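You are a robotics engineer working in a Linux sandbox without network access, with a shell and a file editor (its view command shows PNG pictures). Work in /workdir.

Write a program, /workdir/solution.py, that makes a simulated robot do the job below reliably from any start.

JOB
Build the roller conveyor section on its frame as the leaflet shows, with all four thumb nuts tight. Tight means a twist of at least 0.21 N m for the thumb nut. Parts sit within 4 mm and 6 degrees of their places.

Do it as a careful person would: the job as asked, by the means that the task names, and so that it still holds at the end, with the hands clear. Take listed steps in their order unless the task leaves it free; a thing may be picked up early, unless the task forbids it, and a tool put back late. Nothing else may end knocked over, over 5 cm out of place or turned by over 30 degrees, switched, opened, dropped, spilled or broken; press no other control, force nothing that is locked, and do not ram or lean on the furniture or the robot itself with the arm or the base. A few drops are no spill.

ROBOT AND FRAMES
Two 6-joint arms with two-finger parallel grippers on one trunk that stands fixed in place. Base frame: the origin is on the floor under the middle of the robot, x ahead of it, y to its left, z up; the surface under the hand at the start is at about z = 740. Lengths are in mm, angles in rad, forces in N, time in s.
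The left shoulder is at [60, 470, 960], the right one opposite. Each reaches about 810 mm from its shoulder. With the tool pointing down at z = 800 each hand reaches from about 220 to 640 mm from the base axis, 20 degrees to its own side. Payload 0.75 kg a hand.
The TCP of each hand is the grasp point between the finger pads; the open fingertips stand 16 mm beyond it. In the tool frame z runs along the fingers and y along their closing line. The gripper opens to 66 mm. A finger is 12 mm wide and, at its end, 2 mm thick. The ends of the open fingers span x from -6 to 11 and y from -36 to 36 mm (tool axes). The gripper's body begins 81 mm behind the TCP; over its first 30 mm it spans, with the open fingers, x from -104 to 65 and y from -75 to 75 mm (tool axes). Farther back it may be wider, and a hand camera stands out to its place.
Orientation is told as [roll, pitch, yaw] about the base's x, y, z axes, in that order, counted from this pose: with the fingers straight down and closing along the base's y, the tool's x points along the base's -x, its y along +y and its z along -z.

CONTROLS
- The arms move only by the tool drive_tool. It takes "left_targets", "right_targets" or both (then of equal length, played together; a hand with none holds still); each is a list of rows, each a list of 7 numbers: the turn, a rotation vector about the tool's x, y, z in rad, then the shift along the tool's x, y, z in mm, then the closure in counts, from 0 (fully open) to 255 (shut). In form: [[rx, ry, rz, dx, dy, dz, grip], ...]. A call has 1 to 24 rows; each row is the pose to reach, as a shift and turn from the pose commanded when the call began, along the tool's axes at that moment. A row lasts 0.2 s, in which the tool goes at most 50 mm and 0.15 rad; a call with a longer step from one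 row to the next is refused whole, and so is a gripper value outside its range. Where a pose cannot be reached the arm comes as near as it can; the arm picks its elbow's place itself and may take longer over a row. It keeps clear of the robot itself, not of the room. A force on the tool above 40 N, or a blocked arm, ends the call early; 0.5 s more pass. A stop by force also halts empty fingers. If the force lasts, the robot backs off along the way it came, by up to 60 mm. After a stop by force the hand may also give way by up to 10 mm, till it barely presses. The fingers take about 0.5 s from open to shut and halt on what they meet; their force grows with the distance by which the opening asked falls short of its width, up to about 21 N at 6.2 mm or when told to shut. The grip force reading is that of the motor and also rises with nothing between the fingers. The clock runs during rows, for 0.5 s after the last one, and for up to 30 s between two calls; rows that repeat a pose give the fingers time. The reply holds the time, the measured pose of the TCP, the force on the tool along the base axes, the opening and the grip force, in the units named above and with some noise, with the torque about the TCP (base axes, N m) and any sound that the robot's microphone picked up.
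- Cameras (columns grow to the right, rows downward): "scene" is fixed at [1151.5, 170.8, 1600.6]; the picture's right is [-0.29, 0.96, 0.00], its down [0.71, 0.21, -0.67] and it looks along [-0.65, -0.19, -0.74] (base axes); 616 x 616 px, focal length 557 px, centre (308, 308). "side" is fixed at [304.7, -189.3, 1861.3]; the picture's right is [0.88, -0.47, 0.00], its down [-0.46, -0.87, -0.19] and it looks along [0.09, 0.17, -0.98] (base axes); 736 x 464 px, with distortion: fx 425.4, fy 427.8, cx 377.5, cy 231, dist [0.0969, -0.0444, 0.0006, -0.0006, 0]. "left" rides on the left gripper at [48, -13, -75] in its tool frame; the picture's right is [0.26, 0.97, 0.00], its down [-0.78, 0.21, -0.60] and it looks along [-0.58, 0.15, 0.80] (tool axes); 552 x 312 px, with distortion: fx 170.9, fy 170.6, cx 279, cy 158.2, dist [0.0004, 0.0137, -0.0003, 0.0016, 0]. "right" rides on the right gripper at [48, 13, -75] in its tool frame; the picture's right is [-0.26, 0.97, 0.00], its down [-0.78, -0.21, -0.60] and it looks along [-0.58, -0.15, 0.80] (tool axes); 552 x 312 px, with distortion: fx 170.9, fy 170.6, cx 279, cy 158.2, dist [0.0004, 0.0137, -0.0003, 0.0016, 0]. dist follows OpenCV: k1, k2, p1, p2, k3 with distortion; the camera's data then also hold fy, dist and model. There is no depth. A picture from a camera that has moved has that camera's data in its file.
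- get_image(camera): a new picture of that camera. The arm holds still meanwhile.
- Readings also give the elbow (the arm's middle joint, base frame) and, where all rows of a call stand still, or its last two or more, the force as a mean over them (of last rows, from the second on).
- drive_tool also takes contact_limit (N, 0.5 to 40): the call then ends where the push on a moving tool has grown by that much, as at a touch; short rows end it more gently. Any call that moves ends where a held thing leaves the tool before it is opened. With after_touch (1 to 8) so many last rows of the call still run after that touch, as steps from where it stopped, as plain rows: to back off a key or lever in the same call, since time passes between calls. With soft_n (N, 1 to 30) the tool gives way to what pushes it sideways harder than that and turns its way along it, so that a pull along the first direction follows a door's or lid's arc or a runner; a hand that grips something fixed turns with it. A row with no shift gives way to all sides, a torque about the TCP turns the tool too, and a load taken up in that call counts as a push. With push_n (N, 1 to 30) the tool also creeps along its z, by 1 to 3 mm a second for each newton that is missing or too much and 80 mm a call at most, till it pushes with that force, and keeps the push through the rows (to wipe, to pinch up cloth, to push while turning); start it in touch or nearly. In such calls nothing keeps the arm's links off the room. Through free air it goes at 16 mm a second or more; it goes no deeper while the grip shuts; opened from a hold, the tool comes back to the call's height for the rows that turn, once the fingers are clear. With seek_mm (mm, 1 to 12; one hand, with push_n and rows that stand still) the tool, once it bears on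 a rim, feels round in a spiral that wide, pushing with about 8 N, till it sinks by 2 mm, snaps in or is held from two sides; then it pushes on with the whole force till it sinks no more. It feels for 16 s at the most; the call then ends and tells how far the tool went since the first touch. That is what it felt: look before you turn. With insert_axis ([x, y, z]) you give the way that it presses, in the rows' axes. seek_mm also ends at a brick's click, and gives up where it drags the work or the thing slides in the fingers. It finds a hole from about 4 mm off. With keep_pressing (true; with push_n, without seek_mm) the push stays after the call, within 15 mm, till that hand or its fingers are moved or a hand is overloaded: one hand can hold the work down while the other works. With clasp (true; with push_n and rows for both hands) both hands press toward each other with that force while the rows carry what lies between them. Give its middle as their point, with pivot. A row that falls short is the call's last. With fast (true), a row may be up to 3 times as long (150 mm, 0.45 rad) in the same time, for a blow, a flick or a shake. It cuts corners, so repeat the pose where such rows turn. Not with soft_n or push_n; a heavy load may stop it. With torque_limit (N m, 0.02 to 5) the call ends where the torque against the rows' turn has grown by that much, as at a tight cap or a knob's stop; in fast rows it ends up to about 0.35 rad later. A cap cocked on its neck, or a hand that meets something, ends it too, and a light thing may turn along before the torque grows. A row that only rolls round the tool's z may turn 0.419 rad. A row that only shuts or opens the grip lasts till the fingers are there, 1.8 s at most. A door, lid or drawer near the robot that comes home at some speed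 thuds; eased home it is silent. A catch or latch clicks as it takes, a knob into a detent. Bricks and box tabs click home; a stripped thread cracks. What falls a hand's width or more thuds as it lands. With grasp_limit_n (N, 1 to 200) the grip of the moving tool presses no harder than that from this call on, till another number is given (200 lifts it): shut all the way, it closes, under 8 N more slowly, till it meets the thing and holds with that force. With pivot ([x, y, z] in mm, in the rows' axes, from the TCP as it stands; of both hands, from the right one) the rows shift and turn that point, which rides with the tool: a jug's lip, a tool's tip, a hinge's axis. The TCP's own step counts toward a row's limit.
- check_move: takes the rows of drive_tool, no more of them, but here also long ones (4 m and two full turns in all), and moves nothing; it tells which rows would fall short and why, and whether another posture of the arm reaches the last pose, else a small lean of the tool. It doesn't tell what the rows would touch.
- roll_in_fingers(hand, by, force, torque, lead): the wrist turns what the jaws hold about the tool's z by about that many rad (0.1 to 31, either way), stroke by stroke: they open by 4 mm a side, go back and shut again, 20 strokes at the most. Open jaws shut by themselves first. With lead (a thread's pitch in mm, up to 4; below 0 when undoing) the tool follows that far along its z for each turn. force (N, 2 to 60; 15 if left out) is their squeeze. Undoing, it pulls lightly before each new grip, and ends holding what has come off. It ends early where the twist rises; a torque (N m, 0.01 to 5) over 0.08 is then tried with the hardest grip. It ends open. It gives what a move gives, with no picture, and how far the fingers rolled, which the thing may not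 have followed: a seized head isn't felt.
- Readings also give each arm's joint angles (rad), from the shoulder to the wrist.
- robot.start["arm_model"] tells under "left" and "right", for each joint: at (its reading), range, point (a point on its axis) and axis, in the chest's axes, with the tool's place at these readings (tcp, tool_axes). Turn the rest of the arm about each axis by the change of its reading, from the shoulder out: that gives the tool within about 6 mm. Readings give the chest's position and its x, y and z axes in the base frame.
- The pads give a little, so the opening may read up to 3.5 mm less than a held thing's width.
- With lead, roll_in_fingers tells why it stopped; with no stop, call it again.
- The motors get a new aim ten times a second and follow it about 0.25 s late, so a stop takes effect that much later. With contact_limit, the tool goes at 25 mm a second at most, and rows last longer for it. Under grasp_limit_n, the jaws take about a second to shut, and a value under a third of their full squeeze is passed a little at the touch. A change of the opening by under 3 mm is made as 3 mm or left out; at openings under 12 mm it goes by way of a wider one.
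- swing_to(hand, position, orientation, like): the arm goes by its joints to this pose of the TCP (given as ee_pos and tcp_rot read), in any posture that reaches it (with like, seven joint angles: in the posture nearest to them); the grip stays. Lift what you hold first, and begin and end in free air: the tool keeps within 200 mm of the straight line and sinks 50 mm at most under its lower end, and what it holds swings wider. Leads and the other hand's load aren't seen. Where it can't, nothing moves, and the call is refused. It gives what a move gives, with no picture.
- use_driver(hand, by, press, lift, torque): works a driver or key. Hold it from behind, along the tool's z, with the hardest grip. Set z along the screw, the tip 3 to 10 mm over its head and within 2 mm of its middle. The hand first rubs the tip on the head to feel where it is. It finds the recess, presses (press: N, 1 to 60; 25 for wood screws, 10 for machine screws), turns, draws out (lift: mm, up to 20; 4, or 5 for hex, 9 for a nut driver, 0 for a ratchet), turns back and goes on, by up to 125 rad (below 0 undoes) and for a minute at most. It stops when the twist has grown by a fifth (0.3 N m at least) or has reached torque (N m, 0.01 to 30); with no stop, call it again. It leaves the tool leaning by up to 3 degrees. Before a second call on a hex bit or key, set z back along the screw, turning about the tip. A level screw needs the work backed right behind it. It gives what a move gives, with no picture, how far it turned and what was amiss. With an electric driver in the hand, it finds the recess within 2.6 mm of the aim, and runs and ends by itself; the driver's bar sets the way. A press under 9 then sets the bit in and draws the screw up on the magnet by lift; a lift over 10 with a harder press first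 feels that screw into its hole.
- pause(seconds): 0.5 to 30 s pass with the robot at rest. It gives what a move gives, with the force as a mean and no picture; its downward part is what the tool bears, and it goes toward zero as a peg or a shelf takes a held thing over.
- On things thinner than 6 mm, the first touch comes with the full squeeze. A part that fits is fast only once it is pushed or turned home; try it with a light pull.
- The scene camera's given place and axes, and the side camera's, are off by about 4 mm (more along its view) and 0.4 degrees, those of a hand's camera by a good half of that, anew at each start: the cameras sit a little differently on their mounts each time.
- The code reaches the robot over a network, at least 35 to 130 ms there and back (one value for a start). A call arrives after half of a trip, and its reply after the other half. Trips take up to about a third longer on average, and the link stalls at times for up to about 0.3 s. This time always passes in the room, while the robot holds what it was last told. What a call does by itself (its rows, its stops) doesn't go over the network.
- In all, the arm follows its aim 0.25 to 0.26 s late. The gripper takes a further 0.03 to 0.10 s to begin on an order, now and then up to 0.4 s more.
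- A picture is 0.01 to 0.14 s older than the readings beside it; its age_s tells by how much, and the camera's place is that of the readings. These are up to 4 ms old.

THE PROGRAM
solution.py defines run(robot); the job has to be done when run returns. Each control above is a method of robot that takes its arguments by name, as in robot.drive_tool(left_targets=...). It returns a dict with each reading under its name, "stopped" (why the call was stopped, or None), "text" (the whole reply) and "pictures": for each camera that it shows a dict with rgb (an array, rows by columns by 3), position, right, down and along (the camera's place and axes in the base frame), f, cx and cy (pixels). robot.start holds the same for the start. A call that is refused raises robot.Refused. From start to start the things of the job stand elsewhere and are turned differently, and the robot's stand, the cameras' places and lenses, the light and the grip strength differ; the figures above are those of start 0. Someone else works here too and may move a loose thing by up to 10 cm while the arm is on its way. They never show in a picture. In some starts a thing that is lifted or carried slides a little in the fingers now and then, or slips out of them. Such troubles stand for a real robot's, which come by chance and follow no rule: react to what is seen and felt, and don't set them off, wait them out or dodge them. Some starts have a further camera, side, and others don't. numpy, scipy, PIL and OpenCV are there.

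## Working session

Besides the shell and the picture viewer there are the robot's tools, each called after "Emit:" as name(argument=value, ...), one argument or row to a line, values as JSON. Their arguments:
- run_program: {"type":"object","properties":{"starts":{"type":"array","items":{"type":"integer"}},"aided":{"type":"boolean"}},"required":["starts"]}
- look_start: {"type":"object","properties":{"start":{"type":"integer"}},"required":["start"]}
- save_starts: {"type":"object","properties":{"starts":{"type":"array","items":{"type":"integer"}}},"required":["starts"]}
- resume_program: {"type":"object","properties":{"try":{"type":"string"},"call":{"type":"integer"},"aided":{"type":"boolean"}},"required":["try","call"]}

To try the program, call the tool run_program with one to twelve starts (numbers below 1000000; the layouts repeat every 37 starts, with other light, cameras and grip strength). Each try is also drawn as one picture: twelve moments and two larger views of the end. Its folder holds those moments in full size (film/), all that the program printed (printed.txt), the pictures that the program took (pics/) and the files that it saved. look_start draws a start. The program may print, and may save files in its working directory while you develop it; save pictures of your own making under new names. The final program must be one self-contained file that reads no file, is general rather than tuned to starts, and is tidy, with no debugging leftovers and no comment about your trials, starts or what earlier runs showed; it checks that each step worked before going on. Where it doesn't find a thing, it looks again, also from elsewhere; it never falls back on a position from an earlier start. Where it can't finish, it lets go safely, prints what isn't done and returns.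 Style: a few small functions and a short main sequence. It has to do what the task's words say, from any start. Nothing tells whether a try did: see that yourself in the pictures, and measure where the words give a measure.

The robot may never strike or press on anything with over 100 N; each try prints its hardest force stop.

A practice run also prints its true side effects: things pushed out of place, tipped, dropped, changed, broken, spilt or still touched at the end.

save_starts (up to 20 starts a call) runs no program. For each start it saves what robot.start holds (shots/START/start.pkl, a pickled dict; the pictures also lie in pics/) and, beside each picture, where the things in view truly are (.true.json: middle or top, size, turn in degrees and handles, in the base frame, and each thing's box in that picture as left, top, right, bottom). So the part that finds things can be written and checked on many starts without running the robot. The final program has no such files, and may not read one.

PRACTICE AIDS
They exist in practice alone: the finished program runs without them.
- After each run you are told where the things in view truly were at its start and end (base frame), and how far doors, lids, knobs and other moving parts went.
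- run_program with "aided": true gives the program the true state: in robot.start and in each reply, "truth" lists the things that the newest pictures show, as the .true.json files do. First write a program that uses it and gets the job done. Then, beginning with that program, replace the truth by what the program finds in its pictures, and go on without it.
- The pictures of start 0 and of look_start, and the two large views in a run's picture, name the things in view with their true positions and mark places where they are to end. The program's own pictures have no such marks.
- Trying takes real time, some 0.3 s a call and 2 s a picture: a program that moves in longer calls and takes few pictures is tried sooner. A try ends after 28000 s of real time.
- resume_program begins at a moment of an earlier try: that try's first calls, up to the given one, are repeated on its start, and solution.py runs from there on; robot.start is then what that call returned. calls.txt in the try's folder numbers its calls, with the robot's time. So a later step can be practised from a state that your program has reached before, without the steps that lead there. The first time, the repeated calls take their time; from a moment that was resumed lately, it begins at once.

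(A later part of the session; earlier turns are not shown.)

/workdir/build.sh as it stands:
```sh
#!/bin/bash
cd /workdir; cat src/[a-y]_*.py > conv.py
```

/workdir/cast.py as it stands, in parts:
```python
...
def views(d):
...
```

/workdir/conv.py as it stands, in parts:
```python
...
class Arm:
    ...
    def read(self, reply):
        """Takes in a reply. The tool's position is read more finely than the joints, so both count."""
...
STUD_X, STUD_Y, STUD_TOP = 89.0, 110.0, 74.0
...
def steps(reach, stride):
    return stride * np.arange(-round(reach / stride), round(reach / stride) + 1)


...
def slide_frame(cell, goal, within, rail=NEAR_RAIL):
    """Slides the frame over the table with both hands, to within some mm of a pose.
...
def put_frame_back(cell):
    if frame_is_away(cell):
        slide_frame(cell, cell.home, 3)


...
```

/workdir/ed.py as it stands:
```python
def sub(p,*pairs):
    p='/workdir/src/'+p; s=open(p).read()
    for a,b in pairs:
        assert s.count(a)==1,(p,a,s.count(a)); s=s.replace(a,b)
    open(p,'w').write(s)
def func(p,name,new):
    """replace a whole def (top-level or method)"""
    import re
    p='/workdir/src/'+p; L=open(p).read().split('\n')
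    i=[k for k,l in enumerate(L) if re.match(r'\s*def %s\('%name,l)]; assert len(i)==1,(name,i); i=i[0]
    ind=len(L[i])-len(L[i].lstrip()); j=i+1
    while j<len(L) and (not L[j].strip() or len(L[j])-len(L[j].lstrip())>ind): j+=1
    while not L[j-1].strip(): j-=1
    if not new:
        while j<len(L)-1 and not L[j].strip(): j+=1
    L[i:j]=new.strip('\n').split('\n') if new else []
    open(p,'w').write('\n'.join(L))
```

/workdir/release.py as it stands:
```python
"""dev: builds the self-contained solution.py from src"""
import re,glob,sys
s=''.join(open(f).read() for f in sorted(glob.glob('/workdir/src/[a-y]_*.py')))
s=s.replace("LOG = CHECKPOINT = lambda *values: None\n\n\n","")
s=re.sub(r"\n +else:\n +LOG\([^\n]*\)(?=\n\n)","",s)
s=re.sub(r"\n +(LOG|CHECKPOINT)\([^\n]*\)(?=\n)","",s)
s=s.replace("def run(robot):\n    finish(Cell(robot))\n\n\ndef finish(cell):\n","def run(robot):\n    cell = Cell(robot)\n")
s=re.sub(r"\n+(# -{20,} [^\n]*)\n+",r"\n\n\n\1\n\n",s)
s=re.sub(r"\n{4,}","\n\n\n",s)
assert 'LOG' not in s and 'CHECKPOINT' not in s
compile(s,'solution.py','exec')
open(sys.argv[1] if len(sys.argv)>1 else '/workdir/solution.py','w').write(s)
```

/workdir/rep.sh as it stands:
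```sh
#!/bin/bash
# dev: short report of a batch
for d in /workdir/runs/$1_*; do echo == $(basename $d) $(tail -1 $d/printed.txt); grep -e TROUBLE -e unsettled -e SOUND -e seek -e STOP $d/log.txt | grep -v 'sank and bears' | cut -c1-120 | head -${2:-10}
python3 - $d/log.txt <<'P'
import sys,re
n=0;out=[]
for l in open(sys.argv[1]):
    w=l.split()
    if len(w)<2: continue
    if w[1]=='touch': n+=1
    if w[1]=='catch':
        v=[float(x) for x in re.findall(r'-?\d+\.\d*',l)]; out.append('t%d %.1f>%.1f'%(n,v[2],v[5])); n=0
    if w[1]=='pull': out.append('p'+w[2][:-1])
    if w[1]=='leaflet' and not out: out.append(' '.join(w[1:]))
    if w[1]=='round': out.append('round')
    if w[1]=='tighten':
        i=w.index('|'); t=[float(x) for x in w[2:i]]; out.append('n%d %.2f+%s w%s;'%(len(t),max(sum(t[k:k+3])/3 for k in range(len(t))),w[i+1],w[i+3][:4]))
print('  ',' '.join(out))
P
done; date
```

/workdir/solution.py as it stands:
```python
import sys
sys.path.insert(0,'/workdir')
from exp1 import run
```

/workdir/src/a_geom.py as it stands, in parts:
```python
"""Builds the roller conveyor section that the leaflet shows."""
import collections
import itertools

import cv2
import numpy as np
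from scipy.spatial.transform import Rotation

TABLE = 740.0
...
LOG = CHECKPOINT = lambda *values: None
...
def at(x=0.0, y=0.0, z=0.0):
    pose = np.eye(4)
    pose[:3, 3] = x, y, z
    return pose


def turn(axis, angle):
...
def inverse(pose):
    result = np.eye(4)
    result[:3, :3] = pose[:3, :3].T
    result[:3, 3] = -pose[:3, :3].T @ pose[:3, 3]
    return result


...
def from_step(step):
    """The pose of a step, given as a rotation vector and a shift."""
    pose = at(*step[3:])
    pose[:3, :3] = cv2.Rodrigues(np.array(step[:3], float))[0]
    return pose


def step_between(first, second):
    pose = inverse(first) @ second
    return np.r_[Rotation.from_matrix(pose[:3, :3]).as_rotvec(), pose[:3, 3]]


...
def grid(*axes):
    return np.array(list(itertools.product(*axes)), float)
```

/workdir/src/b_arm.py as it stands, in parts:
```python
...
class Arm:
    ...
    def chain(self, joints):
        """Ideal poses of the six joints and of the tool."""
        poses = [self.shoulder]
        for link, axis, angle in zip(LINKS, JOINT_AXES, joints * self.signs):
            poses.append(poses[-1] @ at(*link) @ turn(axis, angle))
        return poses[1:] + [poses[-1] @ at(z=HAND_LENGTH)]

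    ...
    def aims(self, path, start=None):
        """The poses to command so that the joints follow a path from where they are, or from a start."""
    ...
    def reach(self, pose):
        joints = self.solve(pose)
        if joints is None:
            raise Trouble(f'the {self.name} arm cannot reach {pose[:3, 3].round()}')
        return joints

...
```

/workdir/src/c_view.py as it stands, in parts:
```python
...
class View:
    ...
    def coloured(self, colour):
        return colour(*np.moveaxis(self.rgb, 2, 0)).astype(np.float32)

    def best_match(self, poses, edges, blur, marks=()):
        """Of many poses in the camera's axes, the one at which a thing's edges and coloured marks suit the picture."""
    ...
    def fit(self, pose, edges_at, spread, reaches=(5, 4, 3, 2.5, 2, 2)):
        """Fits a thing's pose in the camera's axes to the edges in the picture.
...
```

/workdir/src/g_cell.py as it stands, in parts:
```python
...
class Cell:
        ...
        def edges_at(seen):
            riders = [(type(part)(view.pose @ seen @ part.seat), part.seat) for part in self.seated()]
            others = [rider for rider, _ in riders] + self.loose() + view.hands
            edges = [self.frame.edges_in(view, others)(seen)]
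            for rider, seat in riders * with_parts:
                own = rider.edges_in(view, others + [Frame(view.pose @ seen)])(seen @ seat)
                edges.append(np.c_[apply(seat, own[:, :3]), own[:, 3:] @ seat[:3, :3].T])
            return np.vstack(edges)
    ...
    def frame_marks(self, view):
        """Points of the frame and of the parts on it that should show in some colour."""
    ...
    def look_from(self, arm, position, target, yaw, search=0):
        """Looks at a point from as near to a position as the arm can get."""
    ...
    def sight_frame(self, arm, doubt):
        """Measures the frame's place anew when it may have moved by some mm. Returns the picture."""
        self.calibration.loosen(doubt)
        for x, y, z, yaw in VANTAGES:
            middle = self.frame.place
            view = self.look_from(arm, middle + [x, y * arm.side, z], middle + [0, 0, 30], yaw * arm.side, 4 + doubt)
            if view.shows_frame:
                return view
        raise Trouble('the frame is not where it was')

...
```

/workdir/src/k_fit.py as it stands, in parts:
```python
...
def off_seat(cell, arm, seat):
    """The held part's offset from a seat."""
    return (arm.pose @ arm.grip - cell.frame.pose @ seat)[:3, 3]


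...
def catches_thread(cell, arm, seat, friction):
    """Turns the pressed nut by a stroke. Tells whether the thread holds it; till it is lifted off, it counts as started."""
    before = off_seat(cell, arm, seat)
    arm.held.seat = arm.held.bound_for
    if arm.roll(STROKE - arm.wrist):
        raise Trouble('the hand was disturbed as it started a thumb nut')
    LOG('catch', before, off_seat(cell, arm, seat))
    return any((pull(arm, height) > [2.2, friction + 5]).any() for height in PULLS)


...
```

View /workdir/runs/062_start123/film.png

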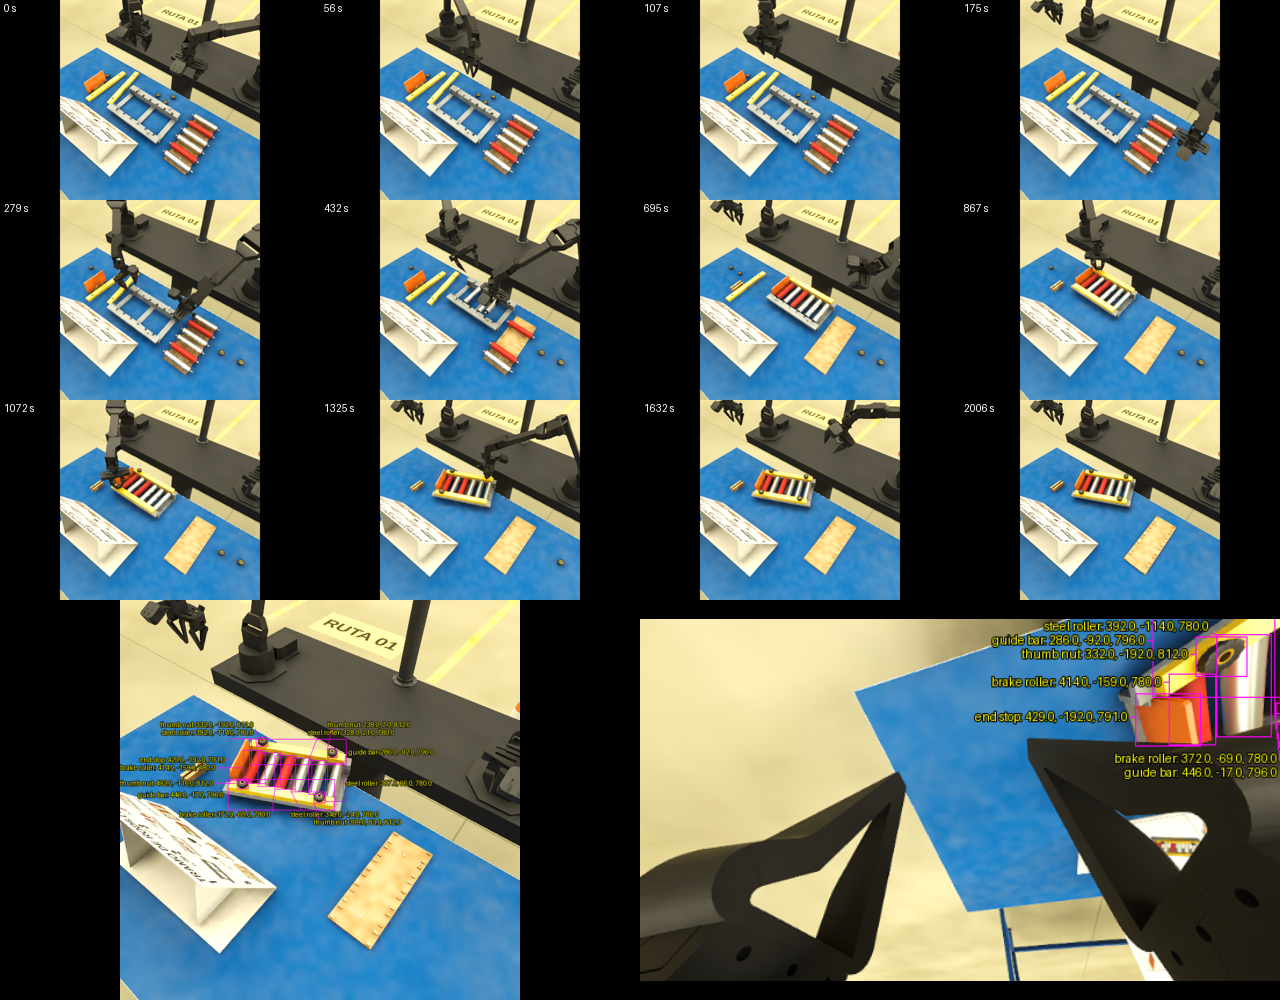

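```bash
cd /workdir && ./rep.sh 065 | cut -c1-260; ls runs/065_start139 | grep -v "^o0\|pkl"; for d in runs/065_*; do echo $(basename $d) $(grep " slide " $d/log.txt | tail -2 | cut -d' ' -f3- | cut -d'(' -f1) $(tail -1 $d/log.txt | sed 's/.*\] \[/[/'); done
```

```text
== 065_start132 calls 933 cpu 65
   leaflet [911.6 28.5] 14.07 360.00 p-0.8 t3 6.5>4.8 p7.6 n11 0.34+0.05 w28.3; p-1.3 t3 6.4>5.0 p7.7 n17 0.35+0.05 w28.3; p-0.4 t5 6.2>4.5 p6.5 n15 0.35+0.04 w28.3; p-4.8 t3 6.0>4.5 p7.7 n12 0.34+0.04 w28.3;
== 065_start133 calls 935 cpu 55
   leaflet [802.4 61.1] 16.27 250.00 p0.4 t6 6.2>4.0 p6.7 n16 0.35+0.06 w28.1; p-0.3 t3 6.7>5.3 p6.3 n11 0.32+0.00 w28.6; p-1.2 t3 6.4>5.1 p7.3 n14 0.36+0.07 w28.1; p-0.5 t3 6.2>4.9 p5.9 n14 0.37+0.05 w28.1;
== 065_start134 calls 1034 cpu 72
537 unsettled right [ 0.2 -0.2 -0.3 -1.6 -1.2 -1.1] [37.6 57.8 42.1  0.5  1.1 -1. ] 0.00
636 TROUBLE the thumb nut has been moved
   leaflet [860.4 -46.8] 4.27 350.00 round p-4.3 t3 6.3>4.9 p6.5 n11 0.38+0.00 w27.9; p-5.4 t3 6.4>4.5 p6.8 n16 0.31+0.05 w27.9; p0.4 t3 6.0>5.0 p7.7 n17 0.31+0.05 w27.9; p-0.5 t3 6.5>4.5 p5.8 n15 0.39+0.02 w27.9;
== 065_start135 calls 1009 cpu 60
724 TROUBLE the thumb nut has slid too far in the fingers
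   leaflet [761.8 167.9] -0.20 240.00 p-0.6 t3 6.4>5.0 p6.1 n14 0.36+0.06 w28.1; p-0.3 t3 6.5>5.2 p7.2 n12 0.32+0.03 w28.5; p-4.8 t5 6.1>5.0 p7.7 n13 0.35+0.02 w28.1; p-1.2 t3 6.4>5.1 p7.6 n13 0.41+0.04 w28.1;
== 065_start136 calls 914 cpu 57
473 seek [-0.3 -3.4 -8.4]
647 TROUBLE the thumb nut has been moved
   leaflet [865. 106.2] -6.27 300.00 p-0.5 t3 6.7>5.0 p6.7 n12 0.34+0.05 w28.0; p-0.4 t3 6.3>4.8 p7.8 n12 0.34+0.01 w28.0; p-0.6 t3 6.2>5.2 p5.6 n16 0.38+-0.01 w28.2; p0.6 t3 6.2>4.9 p7.0 n11 0.33+0.01 w28.0;
== 065_start137 calls 983 cpu 71
69 TROUBLE the thumb nut has been moved
   leaflet [802.5 20.9] 4.80 250.00 p-1.2 t6 7.2>3.6 p6.9 n14 0.36+0.04 w28.0; p1.3 t3 6.3>5.2 p7.2 n12 0.35+0.00 w28.0; p-1.1 t3 6.2>4.6 p6.7 n12 0.37+0.04 w28.5; p-2.5 t3 6.3>5.1 p7.1 n17 0.37+0.02 w28.0;
== 065_start138 calls 1000 cpu 77
88 TROUBLE the thumb nut has been moved
   leaflet [873.1 117.4] -3.96 350.00 p-0.5 t3 6.2>4.5 p7.2 n11 0.36+0.00 w28.5; p-0.5 p-0.7 t7 6.2>5.1 p6.6 n14 0.39+0.01 w28.2; p1.0 t3 6.5>5.2 p6.4 n13 0.35+0.03 w28.2; p-0.1 t3 6.4>5.5 p6.4 n19 0.35+0.04 w28.2;
== 065_start139 calls 896 cpu 53
   leaflet [799.2 -47.3] 0.11 300.00 p-0.7 t5 6.0>4.5 p5.4 n13 0.33+0.02 w28.1; p0.7 t3 6.2>5.0 p6.5 n17 0.35+0.02 w28.1; p-0.7 t5 6.0>4.1 p6.4 n14 0.36+0.07 w28.1; p-0.1 t3 6.5>4.7 p6.5 n14 0.33+0.03 w28.1;
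== 065_start140 calls 936 cpu 61
   leaflet [736.9 99.4] -10.91 200.00 round round p-3.7 t3 6.0>4.9 p6.5 n15 0.41+0.03 w28.1; p-1.8 t4 6.0>4.9 p7.4 n14 0.39+0.01 w28.1; p-0.0 t3 6.5>5.3 p7.6 n14 0.40+0.03 w28.1; p-0.5 t4 6.2>5.0 p6.2 n12 0.33+0.06 w28.1;
== 065_start141 calls 959 cpu 61
   leaflet [851.4 80.7] -18.17 300.00 p-0.7 t4 5.9>4.3 p6.7 n16 0.35+0.07 w28.4; p-0.7 t3 6.2>4.7 p7.0 n14 0.34+0.00 w28.4; p-0.4 t3 6.3>4.9 p7.5 n12 0.31+0.01 w28.4; p-1.2 t3 5.9>4.4 p6.1 n15 0.37+0.02 w28.4;
== 065_start142 calls 927 cpu 72
110 TROUBLE the thumb nut has been moved
   leaflet [791.9 36.7] 0.43 260.00 p-2.0 t3 6.2>5.0 p6.7 n14 0.36+0.02 w28.2; p0.7 t3 6.4>5.0 p8.0 n13 0.34+0.03 w28.0; p0.4 t3 6.2>5.2 p6.4 n11 0.36+0.02 w28.8; p-0.3 t3 6.3>5.0 p7.6 n12 0.35+0.05 w28.2;
== 065_start143 calls 890 cpu 59
   leaflet [872.4 -19.2] 0.03 310.00 p-0.9 t3 6.3>4.8 p7.1 n15 0.37+-0.00 w28.8; p-0.3 t3 6.6>4.9 p7.1 n12 0.35+0.01 w28.1; p0.1 t4 6.5>5.0 p6.2 n12 0.35+0.01 w28.1; p0.0 t3 6.0>4.9 p7.9 n14 0.35+0.03 w28.1;
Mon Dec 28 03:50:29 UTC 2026
calls.txt
film
film.png
forces.txt
log.txt
pics
printed.txt
solution.py
065_start132 [608.3 -46.2] [ 0. 0. -0.3 5. -1.7 0. ] [608.3 -46.2] [ 0. 0. 0. 1.6 -0.9 0. ] [605.7 -44.8]
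065_start133 [499.7 53.2] [0. 0. 0.8 4.1 1. 0. ] [499.7 53.2] [ 0. 0. 0.3 1.5 -0.3 0. ] [497.3 52.1]
065_start134 [594.2 -53.1] [ 0. 0. -0.5 4. -1.1 0. ] [594.2 -53.1] [ 0. 0. -0.2 2.1 -0.8 0. ] [591.4 -52.2]
065_start135 [494.9 48.8] [0. 0. 0.5 2.7 1.1 0. ] [494.9 48.8] [0. 0. 0.2 0.1 0.3 0. ] [493.9 47.8]
065_start136 [549.2 104.4] [0. 0. 0.6 3.7 0.6 0. ] [549.2 104.4] [0. 0. 0.2 1.6 0. 0. ] [547.1 103.3]
065_start137 [496.3 2. ] [ 0. 0. 0.2 4.5 -0.2 0. ] [496.3 2. ] [ 0. 0. 0. 1.1 -0.3 0. ] [494.8 2.4]
065_start138 [597.6 52.1] [ 0. 0. 0.3 3.5 -0.9 0. ] [597.6 52.1] [ 0. 0. 0.2 2. -0.8 0. ] [595.2 52.7]
065_start139 [542.5 52.2] [ 0. 0. 0.4 3.6 -0.2 0. ] [542.5 52.2] [ 0. 0. 0.2 1.9 -0.5 0. ] [540. 51.5]
065_start140 [452.2 105.8] [0. 0. 1. 2.5 1.2 0. ] [452.2 105.8] [0. 0. 0.5 1.6 0.5 0. ] [450.2 103.4]
065_start141 [550.2 -49.8] [ 0. 0. -0.3 4.2 0.2 0. ] [550.2 -49.8] [ 0. 0. 0. -0.5 0.5 0. ] [550. -49.8]
065_start142 [504.9 104.6] [0. 0. 0.5 2.7 0.6 0. ] [504.9 104.6] [0. 0. 0.3 1.3 0.2 0. ] [502.7 102.9]
065_start143 [555.9 0.6] [ 0. 0. 0.2 3. -0.3 0. ] [555.9 0.6] [ 0. 0. 0. 2. -0.4 0. ] [553. 0.8]
```

```bash
cd /workdir && python3 - <<'E'
from ed import *
sub('m_main.py',("slide_frame(cell, cell.home, 3)","slide_frame(cell, cell.home, 1)"))
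E
./build.sh; python3 release.py /workdir/rel_c.py; cat > lint.py <<'E'
import ast,sys,re,collections
src=open(sys.argv[1]).read(); t=ast.parse(src)
for f in ast.walk(t):
    if isinstance(f,ast.FunctionDef):
        st={n.id for n in ast.walk(f) if isinstance(n,ast.Name) and isinstance(n.ctx,ast.Store)}|{a.arg for a in f.args.args}
        ld={n.id for n in ast.walk(f) if isinstance(n,ast.Name) and isinstance(n.ctx,ast.Load)}
        u=st-ld-{'_','self','cls'}
        if u: print('unused',f.name,u)
        if f.end_lineno-f.lineno>24: print('long',f.name,f.end_lineno-f.lineno+1)
words=collections.Counter(re.findall(r'\w+',src))
names={n.name for n in ast.walk(t) if isinstance(n,(ast.FunctionDef,ast.ClassDef))}|{n.id for n in ast.walk(t) if isinstance(n,ast.Name) and isinstance(n.ctx,ast.Store)}|{n.attr for n in ast.walk(t) if isinstance(n,ast.Attribute) and isinstance(n.ctx,ast.Store)}
print('once',[n for n in names if words[n]<2])
L=src.split('\n'); print(len(L),'lines; >130:',sum(len(l)>130 for l in L),'max',max(map(len,L)))
E
python3 lint.py rel_c.py; awk 'length>130{print FILENAME":"FNR": "length}' src/*.py | head -40
```

```text
long frame_shape 26
unused is_table {'g'}
unused is_pin {'g'}
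unused is_brass {'g'}
unused catches_thread {'before'}
unused marks {'eye'}
unused edges {'eye'}
unused marks {'eye'}
once ['run']
1948 lines; >130: 12 max 138
src/b_arm.py:172: 138
src/b_arm.py:197: 137
src/c_view.py:91: 132
src/c_view.py:106: 132
src/g_cell.py:76: 131
src/g_cell.py:154: 135
src/g_cell.py:161: 131
src/i_handle.py:102: 135
src/i_handle.py:115: 133
src/i_handle.py:124: 149
src/j_shift.py:38: 135
src/k_fit.py:131: 133
src/l_job.py:16: 135Traceback (most recent call last):
  File "<stdin>", line 2, in <module>
  File "/workdir/ed.py", line 4, in sub
    assert s.count(a)==1,(p,a,s.count(a)); s=s.replace(a,b)
           ^^^^^^^^^^^^^
AssertionError: ('/workdir/src/m_main.py', 'slide_frame(cell, cell.home, 3)', 0)
```

```bash
cd /workdir && grep -n "cell.home, 3" src/*.py; awk 'length>130{print FILENAME":"FNR": "$0}' src/*.py; head -12 src/m_main.py
```

```text
src/l_job.py:157:        slide_frame(cell, cell.home, 3)
src/b_arm.py:172:             self.commanded = self.commanded @ from_step(self.astray * step_between(self.chain(path[-1])[-1], self.chain(self.joints)[-1]))
src/b_arm.py:197:         """Corrects till the tool is at the pose, asking less each time; a turn counts by what it does 100 mm away, height by a third."""
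src/c_view.py:91:         marks = [(spots, cv2.GaussianBlur(self.coloured(colour), (0, 0), 1) * self.usable) for spots, colour in marks if len(spots)]
src/c_view.py:106:         go (or an information matrix). Returns the pose, its information matrix, and the share and number of edge points that match.
src/g_cell.py:76:             other = view.fit(view.best_match(poses, edges_at(seen), stride / 4, self.frame_marks(view)), edges_at, spread, reaches)
src/g_cell.py:154:             shown += self.look_from(arm, middle + [x, y * k, z], middle + [0, 20 * k, 30], yaw * k, 48 if shown < 2 else 8).shows_frame
src/g_cell.py:161:         for x, y, ahead, yaw in ((-170, 60, 30, 0), (-50, 100, 150, 0), (-30, 330, 0, -1.4), (0, 330, 120, 0), (-130, 350, 40, 0)):
src/i_handle.py:102:     slips = [pads @ at(x, 0, z) @ turn(1, tip) @ inverse(pads) for x, z, tip in grid(steps(15, 1.5), steps(12, 1.5), steps(0.3, 0.03))]
src/i_handle.py:115:         views.append(cell.look_from(other, part.place + [-40, 190 * other.side, 120], part.place - [0, 0, 15], -0.8 * other.side, 6))
src/i_handle.py:124:     LOG('held', views[-1].shows_frame, own[2:], step_between(part.pose, views[-1].pose @ own.pose), np.sqrt(np.diag(np.linalg.inv(own.information))))
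src/j_shift.py:38:     aims = {arm: arm.aims([arm.reach(pose @ at(y=-clasp * arm.side) @ grip) for pose in poses]) for arm, grip in zip(cell.arms, grips)}
src/k_fit.py:131:     """Opens the fingers, rolls the hand back and takes the nut again. Where the stud has drawn the hand tells where the frame is."""
src/l_job.py:16:          + [(Bar, name, at(x, 0, 56) @ turn(2, np.pi / 2), None) for name, x in (('the near rail', -STUD_X), ('the far rail', STUD_X))]


def give_back(cell, arm):
    """Takes the held part back to where it came from."""
    pose, seat, _ = arm.held.origin
    if seat is None:
        put_down(cell, arm, pose)
    else:
        put_in_frame(cell, arm, seat)
        leave_in_frame(cell, arm)
```

```bash
cd /workdir && python3 - <<'E'
from ed import *
sub('l_job.py',("slide_frame(cell, cell.home, 3)","slide_frame(cell, cell.home, 1)"),
("""         + [(Bar, name, at(x, 0, 56) @ turn(2, np.pi / 2), None) for name, x in (('the near rail', -STUD_X), ('the far rail', STUD_X))]
""","""         + [(Bar, name, at(x, 0, 56) @ turn(2, np.pi / 2), None)
            for name, x in (('the near rail', -STUD_X), ('the far rail', STUD_X))]
"""))
sub('b_arm.py',
("""            self.commanded = self.commanded @ from_step(self.astray * step_between(self.chain(path[-1])[-1], self.chain(self.joints)[-1]))
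""","""            miss = step_between(self.chain(path[-1])[-1], self.chain(self.joints)[-1])
            self.commanded = self.commanded @ from_step(self.astray * miss)
"""),
('''"""Corrects till the tool is at the pose, asking less each time; a turn counts by what it does 100 mm away, height by a third."""''',
'''"""Corrects till the tool is at the pose, asking less each time.

        A turn counts by what it does 100 mm away, and height counts by a third.
        """'''))
sub('c_view.py',
("""        marks = [(spots, cv2.GaussianBlur(self.coloured(colour), (0, 0), 1) * self.usable) for spots, colour in marks if len(spots)]
""","""        marks = [(spots, cv2.GaussianBlur(self.coloured(colour), (0, 0), 1) * self.usable)
                 for spots, colour in marks if len(spots)]
"""),
("go (or an information matrix). Returns the pose, its information matrix, and the share and number of edge points that match.",
 "go (or an information matrix). Returns the pose, its information matrix, and the share and number\n        of edge points that match."))
sub('g_cell.py',
("""            other = view.fit(view.best_match(poses, edges_at(seen), stride / 4, self.frame_marks(view)), edges_at, spread, reaches)
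""","""            likeliest = view.best_match(poses, edges_at(seen), stride / 4, self.frame_marks(view))
            other = view.fit(likeliest, edges_at, spread, reaches)
"""),
("""            middle = self.frame.place
            shown += self.look_from(arm, middle + [x, y * k, z], middle + [0, 20 * k, 30], yaw * k, 48 if shown < 2 else 8).shows_frame
""","""            middle, search = self.frame.place, 48 if shown < 2 else 8
            shown += self.look_from(arm, middle + [x, y * k, z], middle + [0, 20 * k, 30], yaw * k, search).shows_frame
"""),
("""        for x, y, ahead, yaw in ((-170, 60, 30, 0), (-50, 100, 150, 0), (-30, 330, 0, -1.4), (0, 330, 120, 0), (-130, 350, 40, 0)):
""","""        for x, y, ahead, yaw in ((-170, 60, 30, 0), (-50, 100, 150, 0), (-30, 330, 0, -1.4), (0, 330, 120, 0),
                                 (-130, 350, 40, 0)):
"""))
sub('i_handle.py',
("""    slips = [pads @ at(x, 0, z) @ turn(1, tip) @ inverse(pads) for x, z, tip in grid(steps(15, 1.5), steps(12, 1.5), steps(0.3, 0.03))]
""","""    slips = [pads @ at(x, 0, z) @ turn(1, tip) @ inverse(pads)
             for x, z, tip in grid(steps(15, 1.5), steps(12, 1.5), steps(0.3, 0.03))]
"""),
("""        views.append(cell.look_from(other, part.place + [-40, 190 * other.side, 120], part.place - [0, 0, 15], -0.8 * other.side, 6))
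""","""        vantage = part.place + [-40, 190 * other.side, 120]
        views.append(cell.look_from(other, vantage, part.place - [0, 0, 15], -0.8 * other.side, 6))
"""))
sub('j_shift.py',
("""    aims = {arm: arm.aims([arm.reach(pose @ at(y=-clasp * arm.side) @ grip) for pose in poses]) for arm, grip in zip(cell.arms, grips)}
""","""    aims = {arm: arm.aims([arm.reach(pose @ at(y=-clasp * arm.side) @ grip) for pose in poses])
            for arm, grip in zip(cell.arms, grips)}
"""))
sub('k_fit.py',
('''"""Opens the fingers, rolls the hand back and takes the nut again. Where the stud has drawn the hand tells where the frame is."""''',
'''"""Opens the fingers, rolls the hand back and takes the nut again.

    Where the stud has drawn the hand tells where the frame is.
    """'''),
("""    before = off_seat(cell, arm, seat)
    arm.held.seat = arm.held.bound_for
""","""    LOG('catch', off_seat(cell, arm, seat))
    arm.held.seat = arm.held.bound_for
"""),
("    LOG('catch', before, off_seat(cell, arm, seat))\n",""))
sub('a_geom.py',('''"""Builds the roller conveyor section that the leaflet shows."""
''','''"""Builds the roller conveyor section that the leaflet shows.

The hand cameras find the frame and the parts by their edges and colours, and the sightings of the frame also
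calibrate both arms. The frame is slid nearer where the arms cannot reach its seats, and slid back at the end. Rollers,
end stop, guide bars and thumb nuts are fitted in the leaflet's order, and each is looked at in its seat afterwards.
After any setback the hands are freed, everything is looked for anew, and the work goes on from there.
"""
'''))
s=open('rep.sh').read()
s=s.replace("out.append('t%d %.1f>%.1f'%(n,v[2],v[5]))","out.append('t%d %.1f'%(n,v[2]))")
open('rep.sh','w').write(s)
E
./build.sh; python3 release.py /workdir/rel_c.py; python3 lint.py rel_c.py
```

```text
long frame_shape 26
unused is_table {'g'}
unused is_pin {'g'}
unused is_brass {'g'}
unused catches_thread {'cell', 'seat'}
long fit 26
unused marks {'eye'}
unused edges {'eye'}
unused marks {'eye'}
once ['run']
1968 lines; >130: 0 max 130
```

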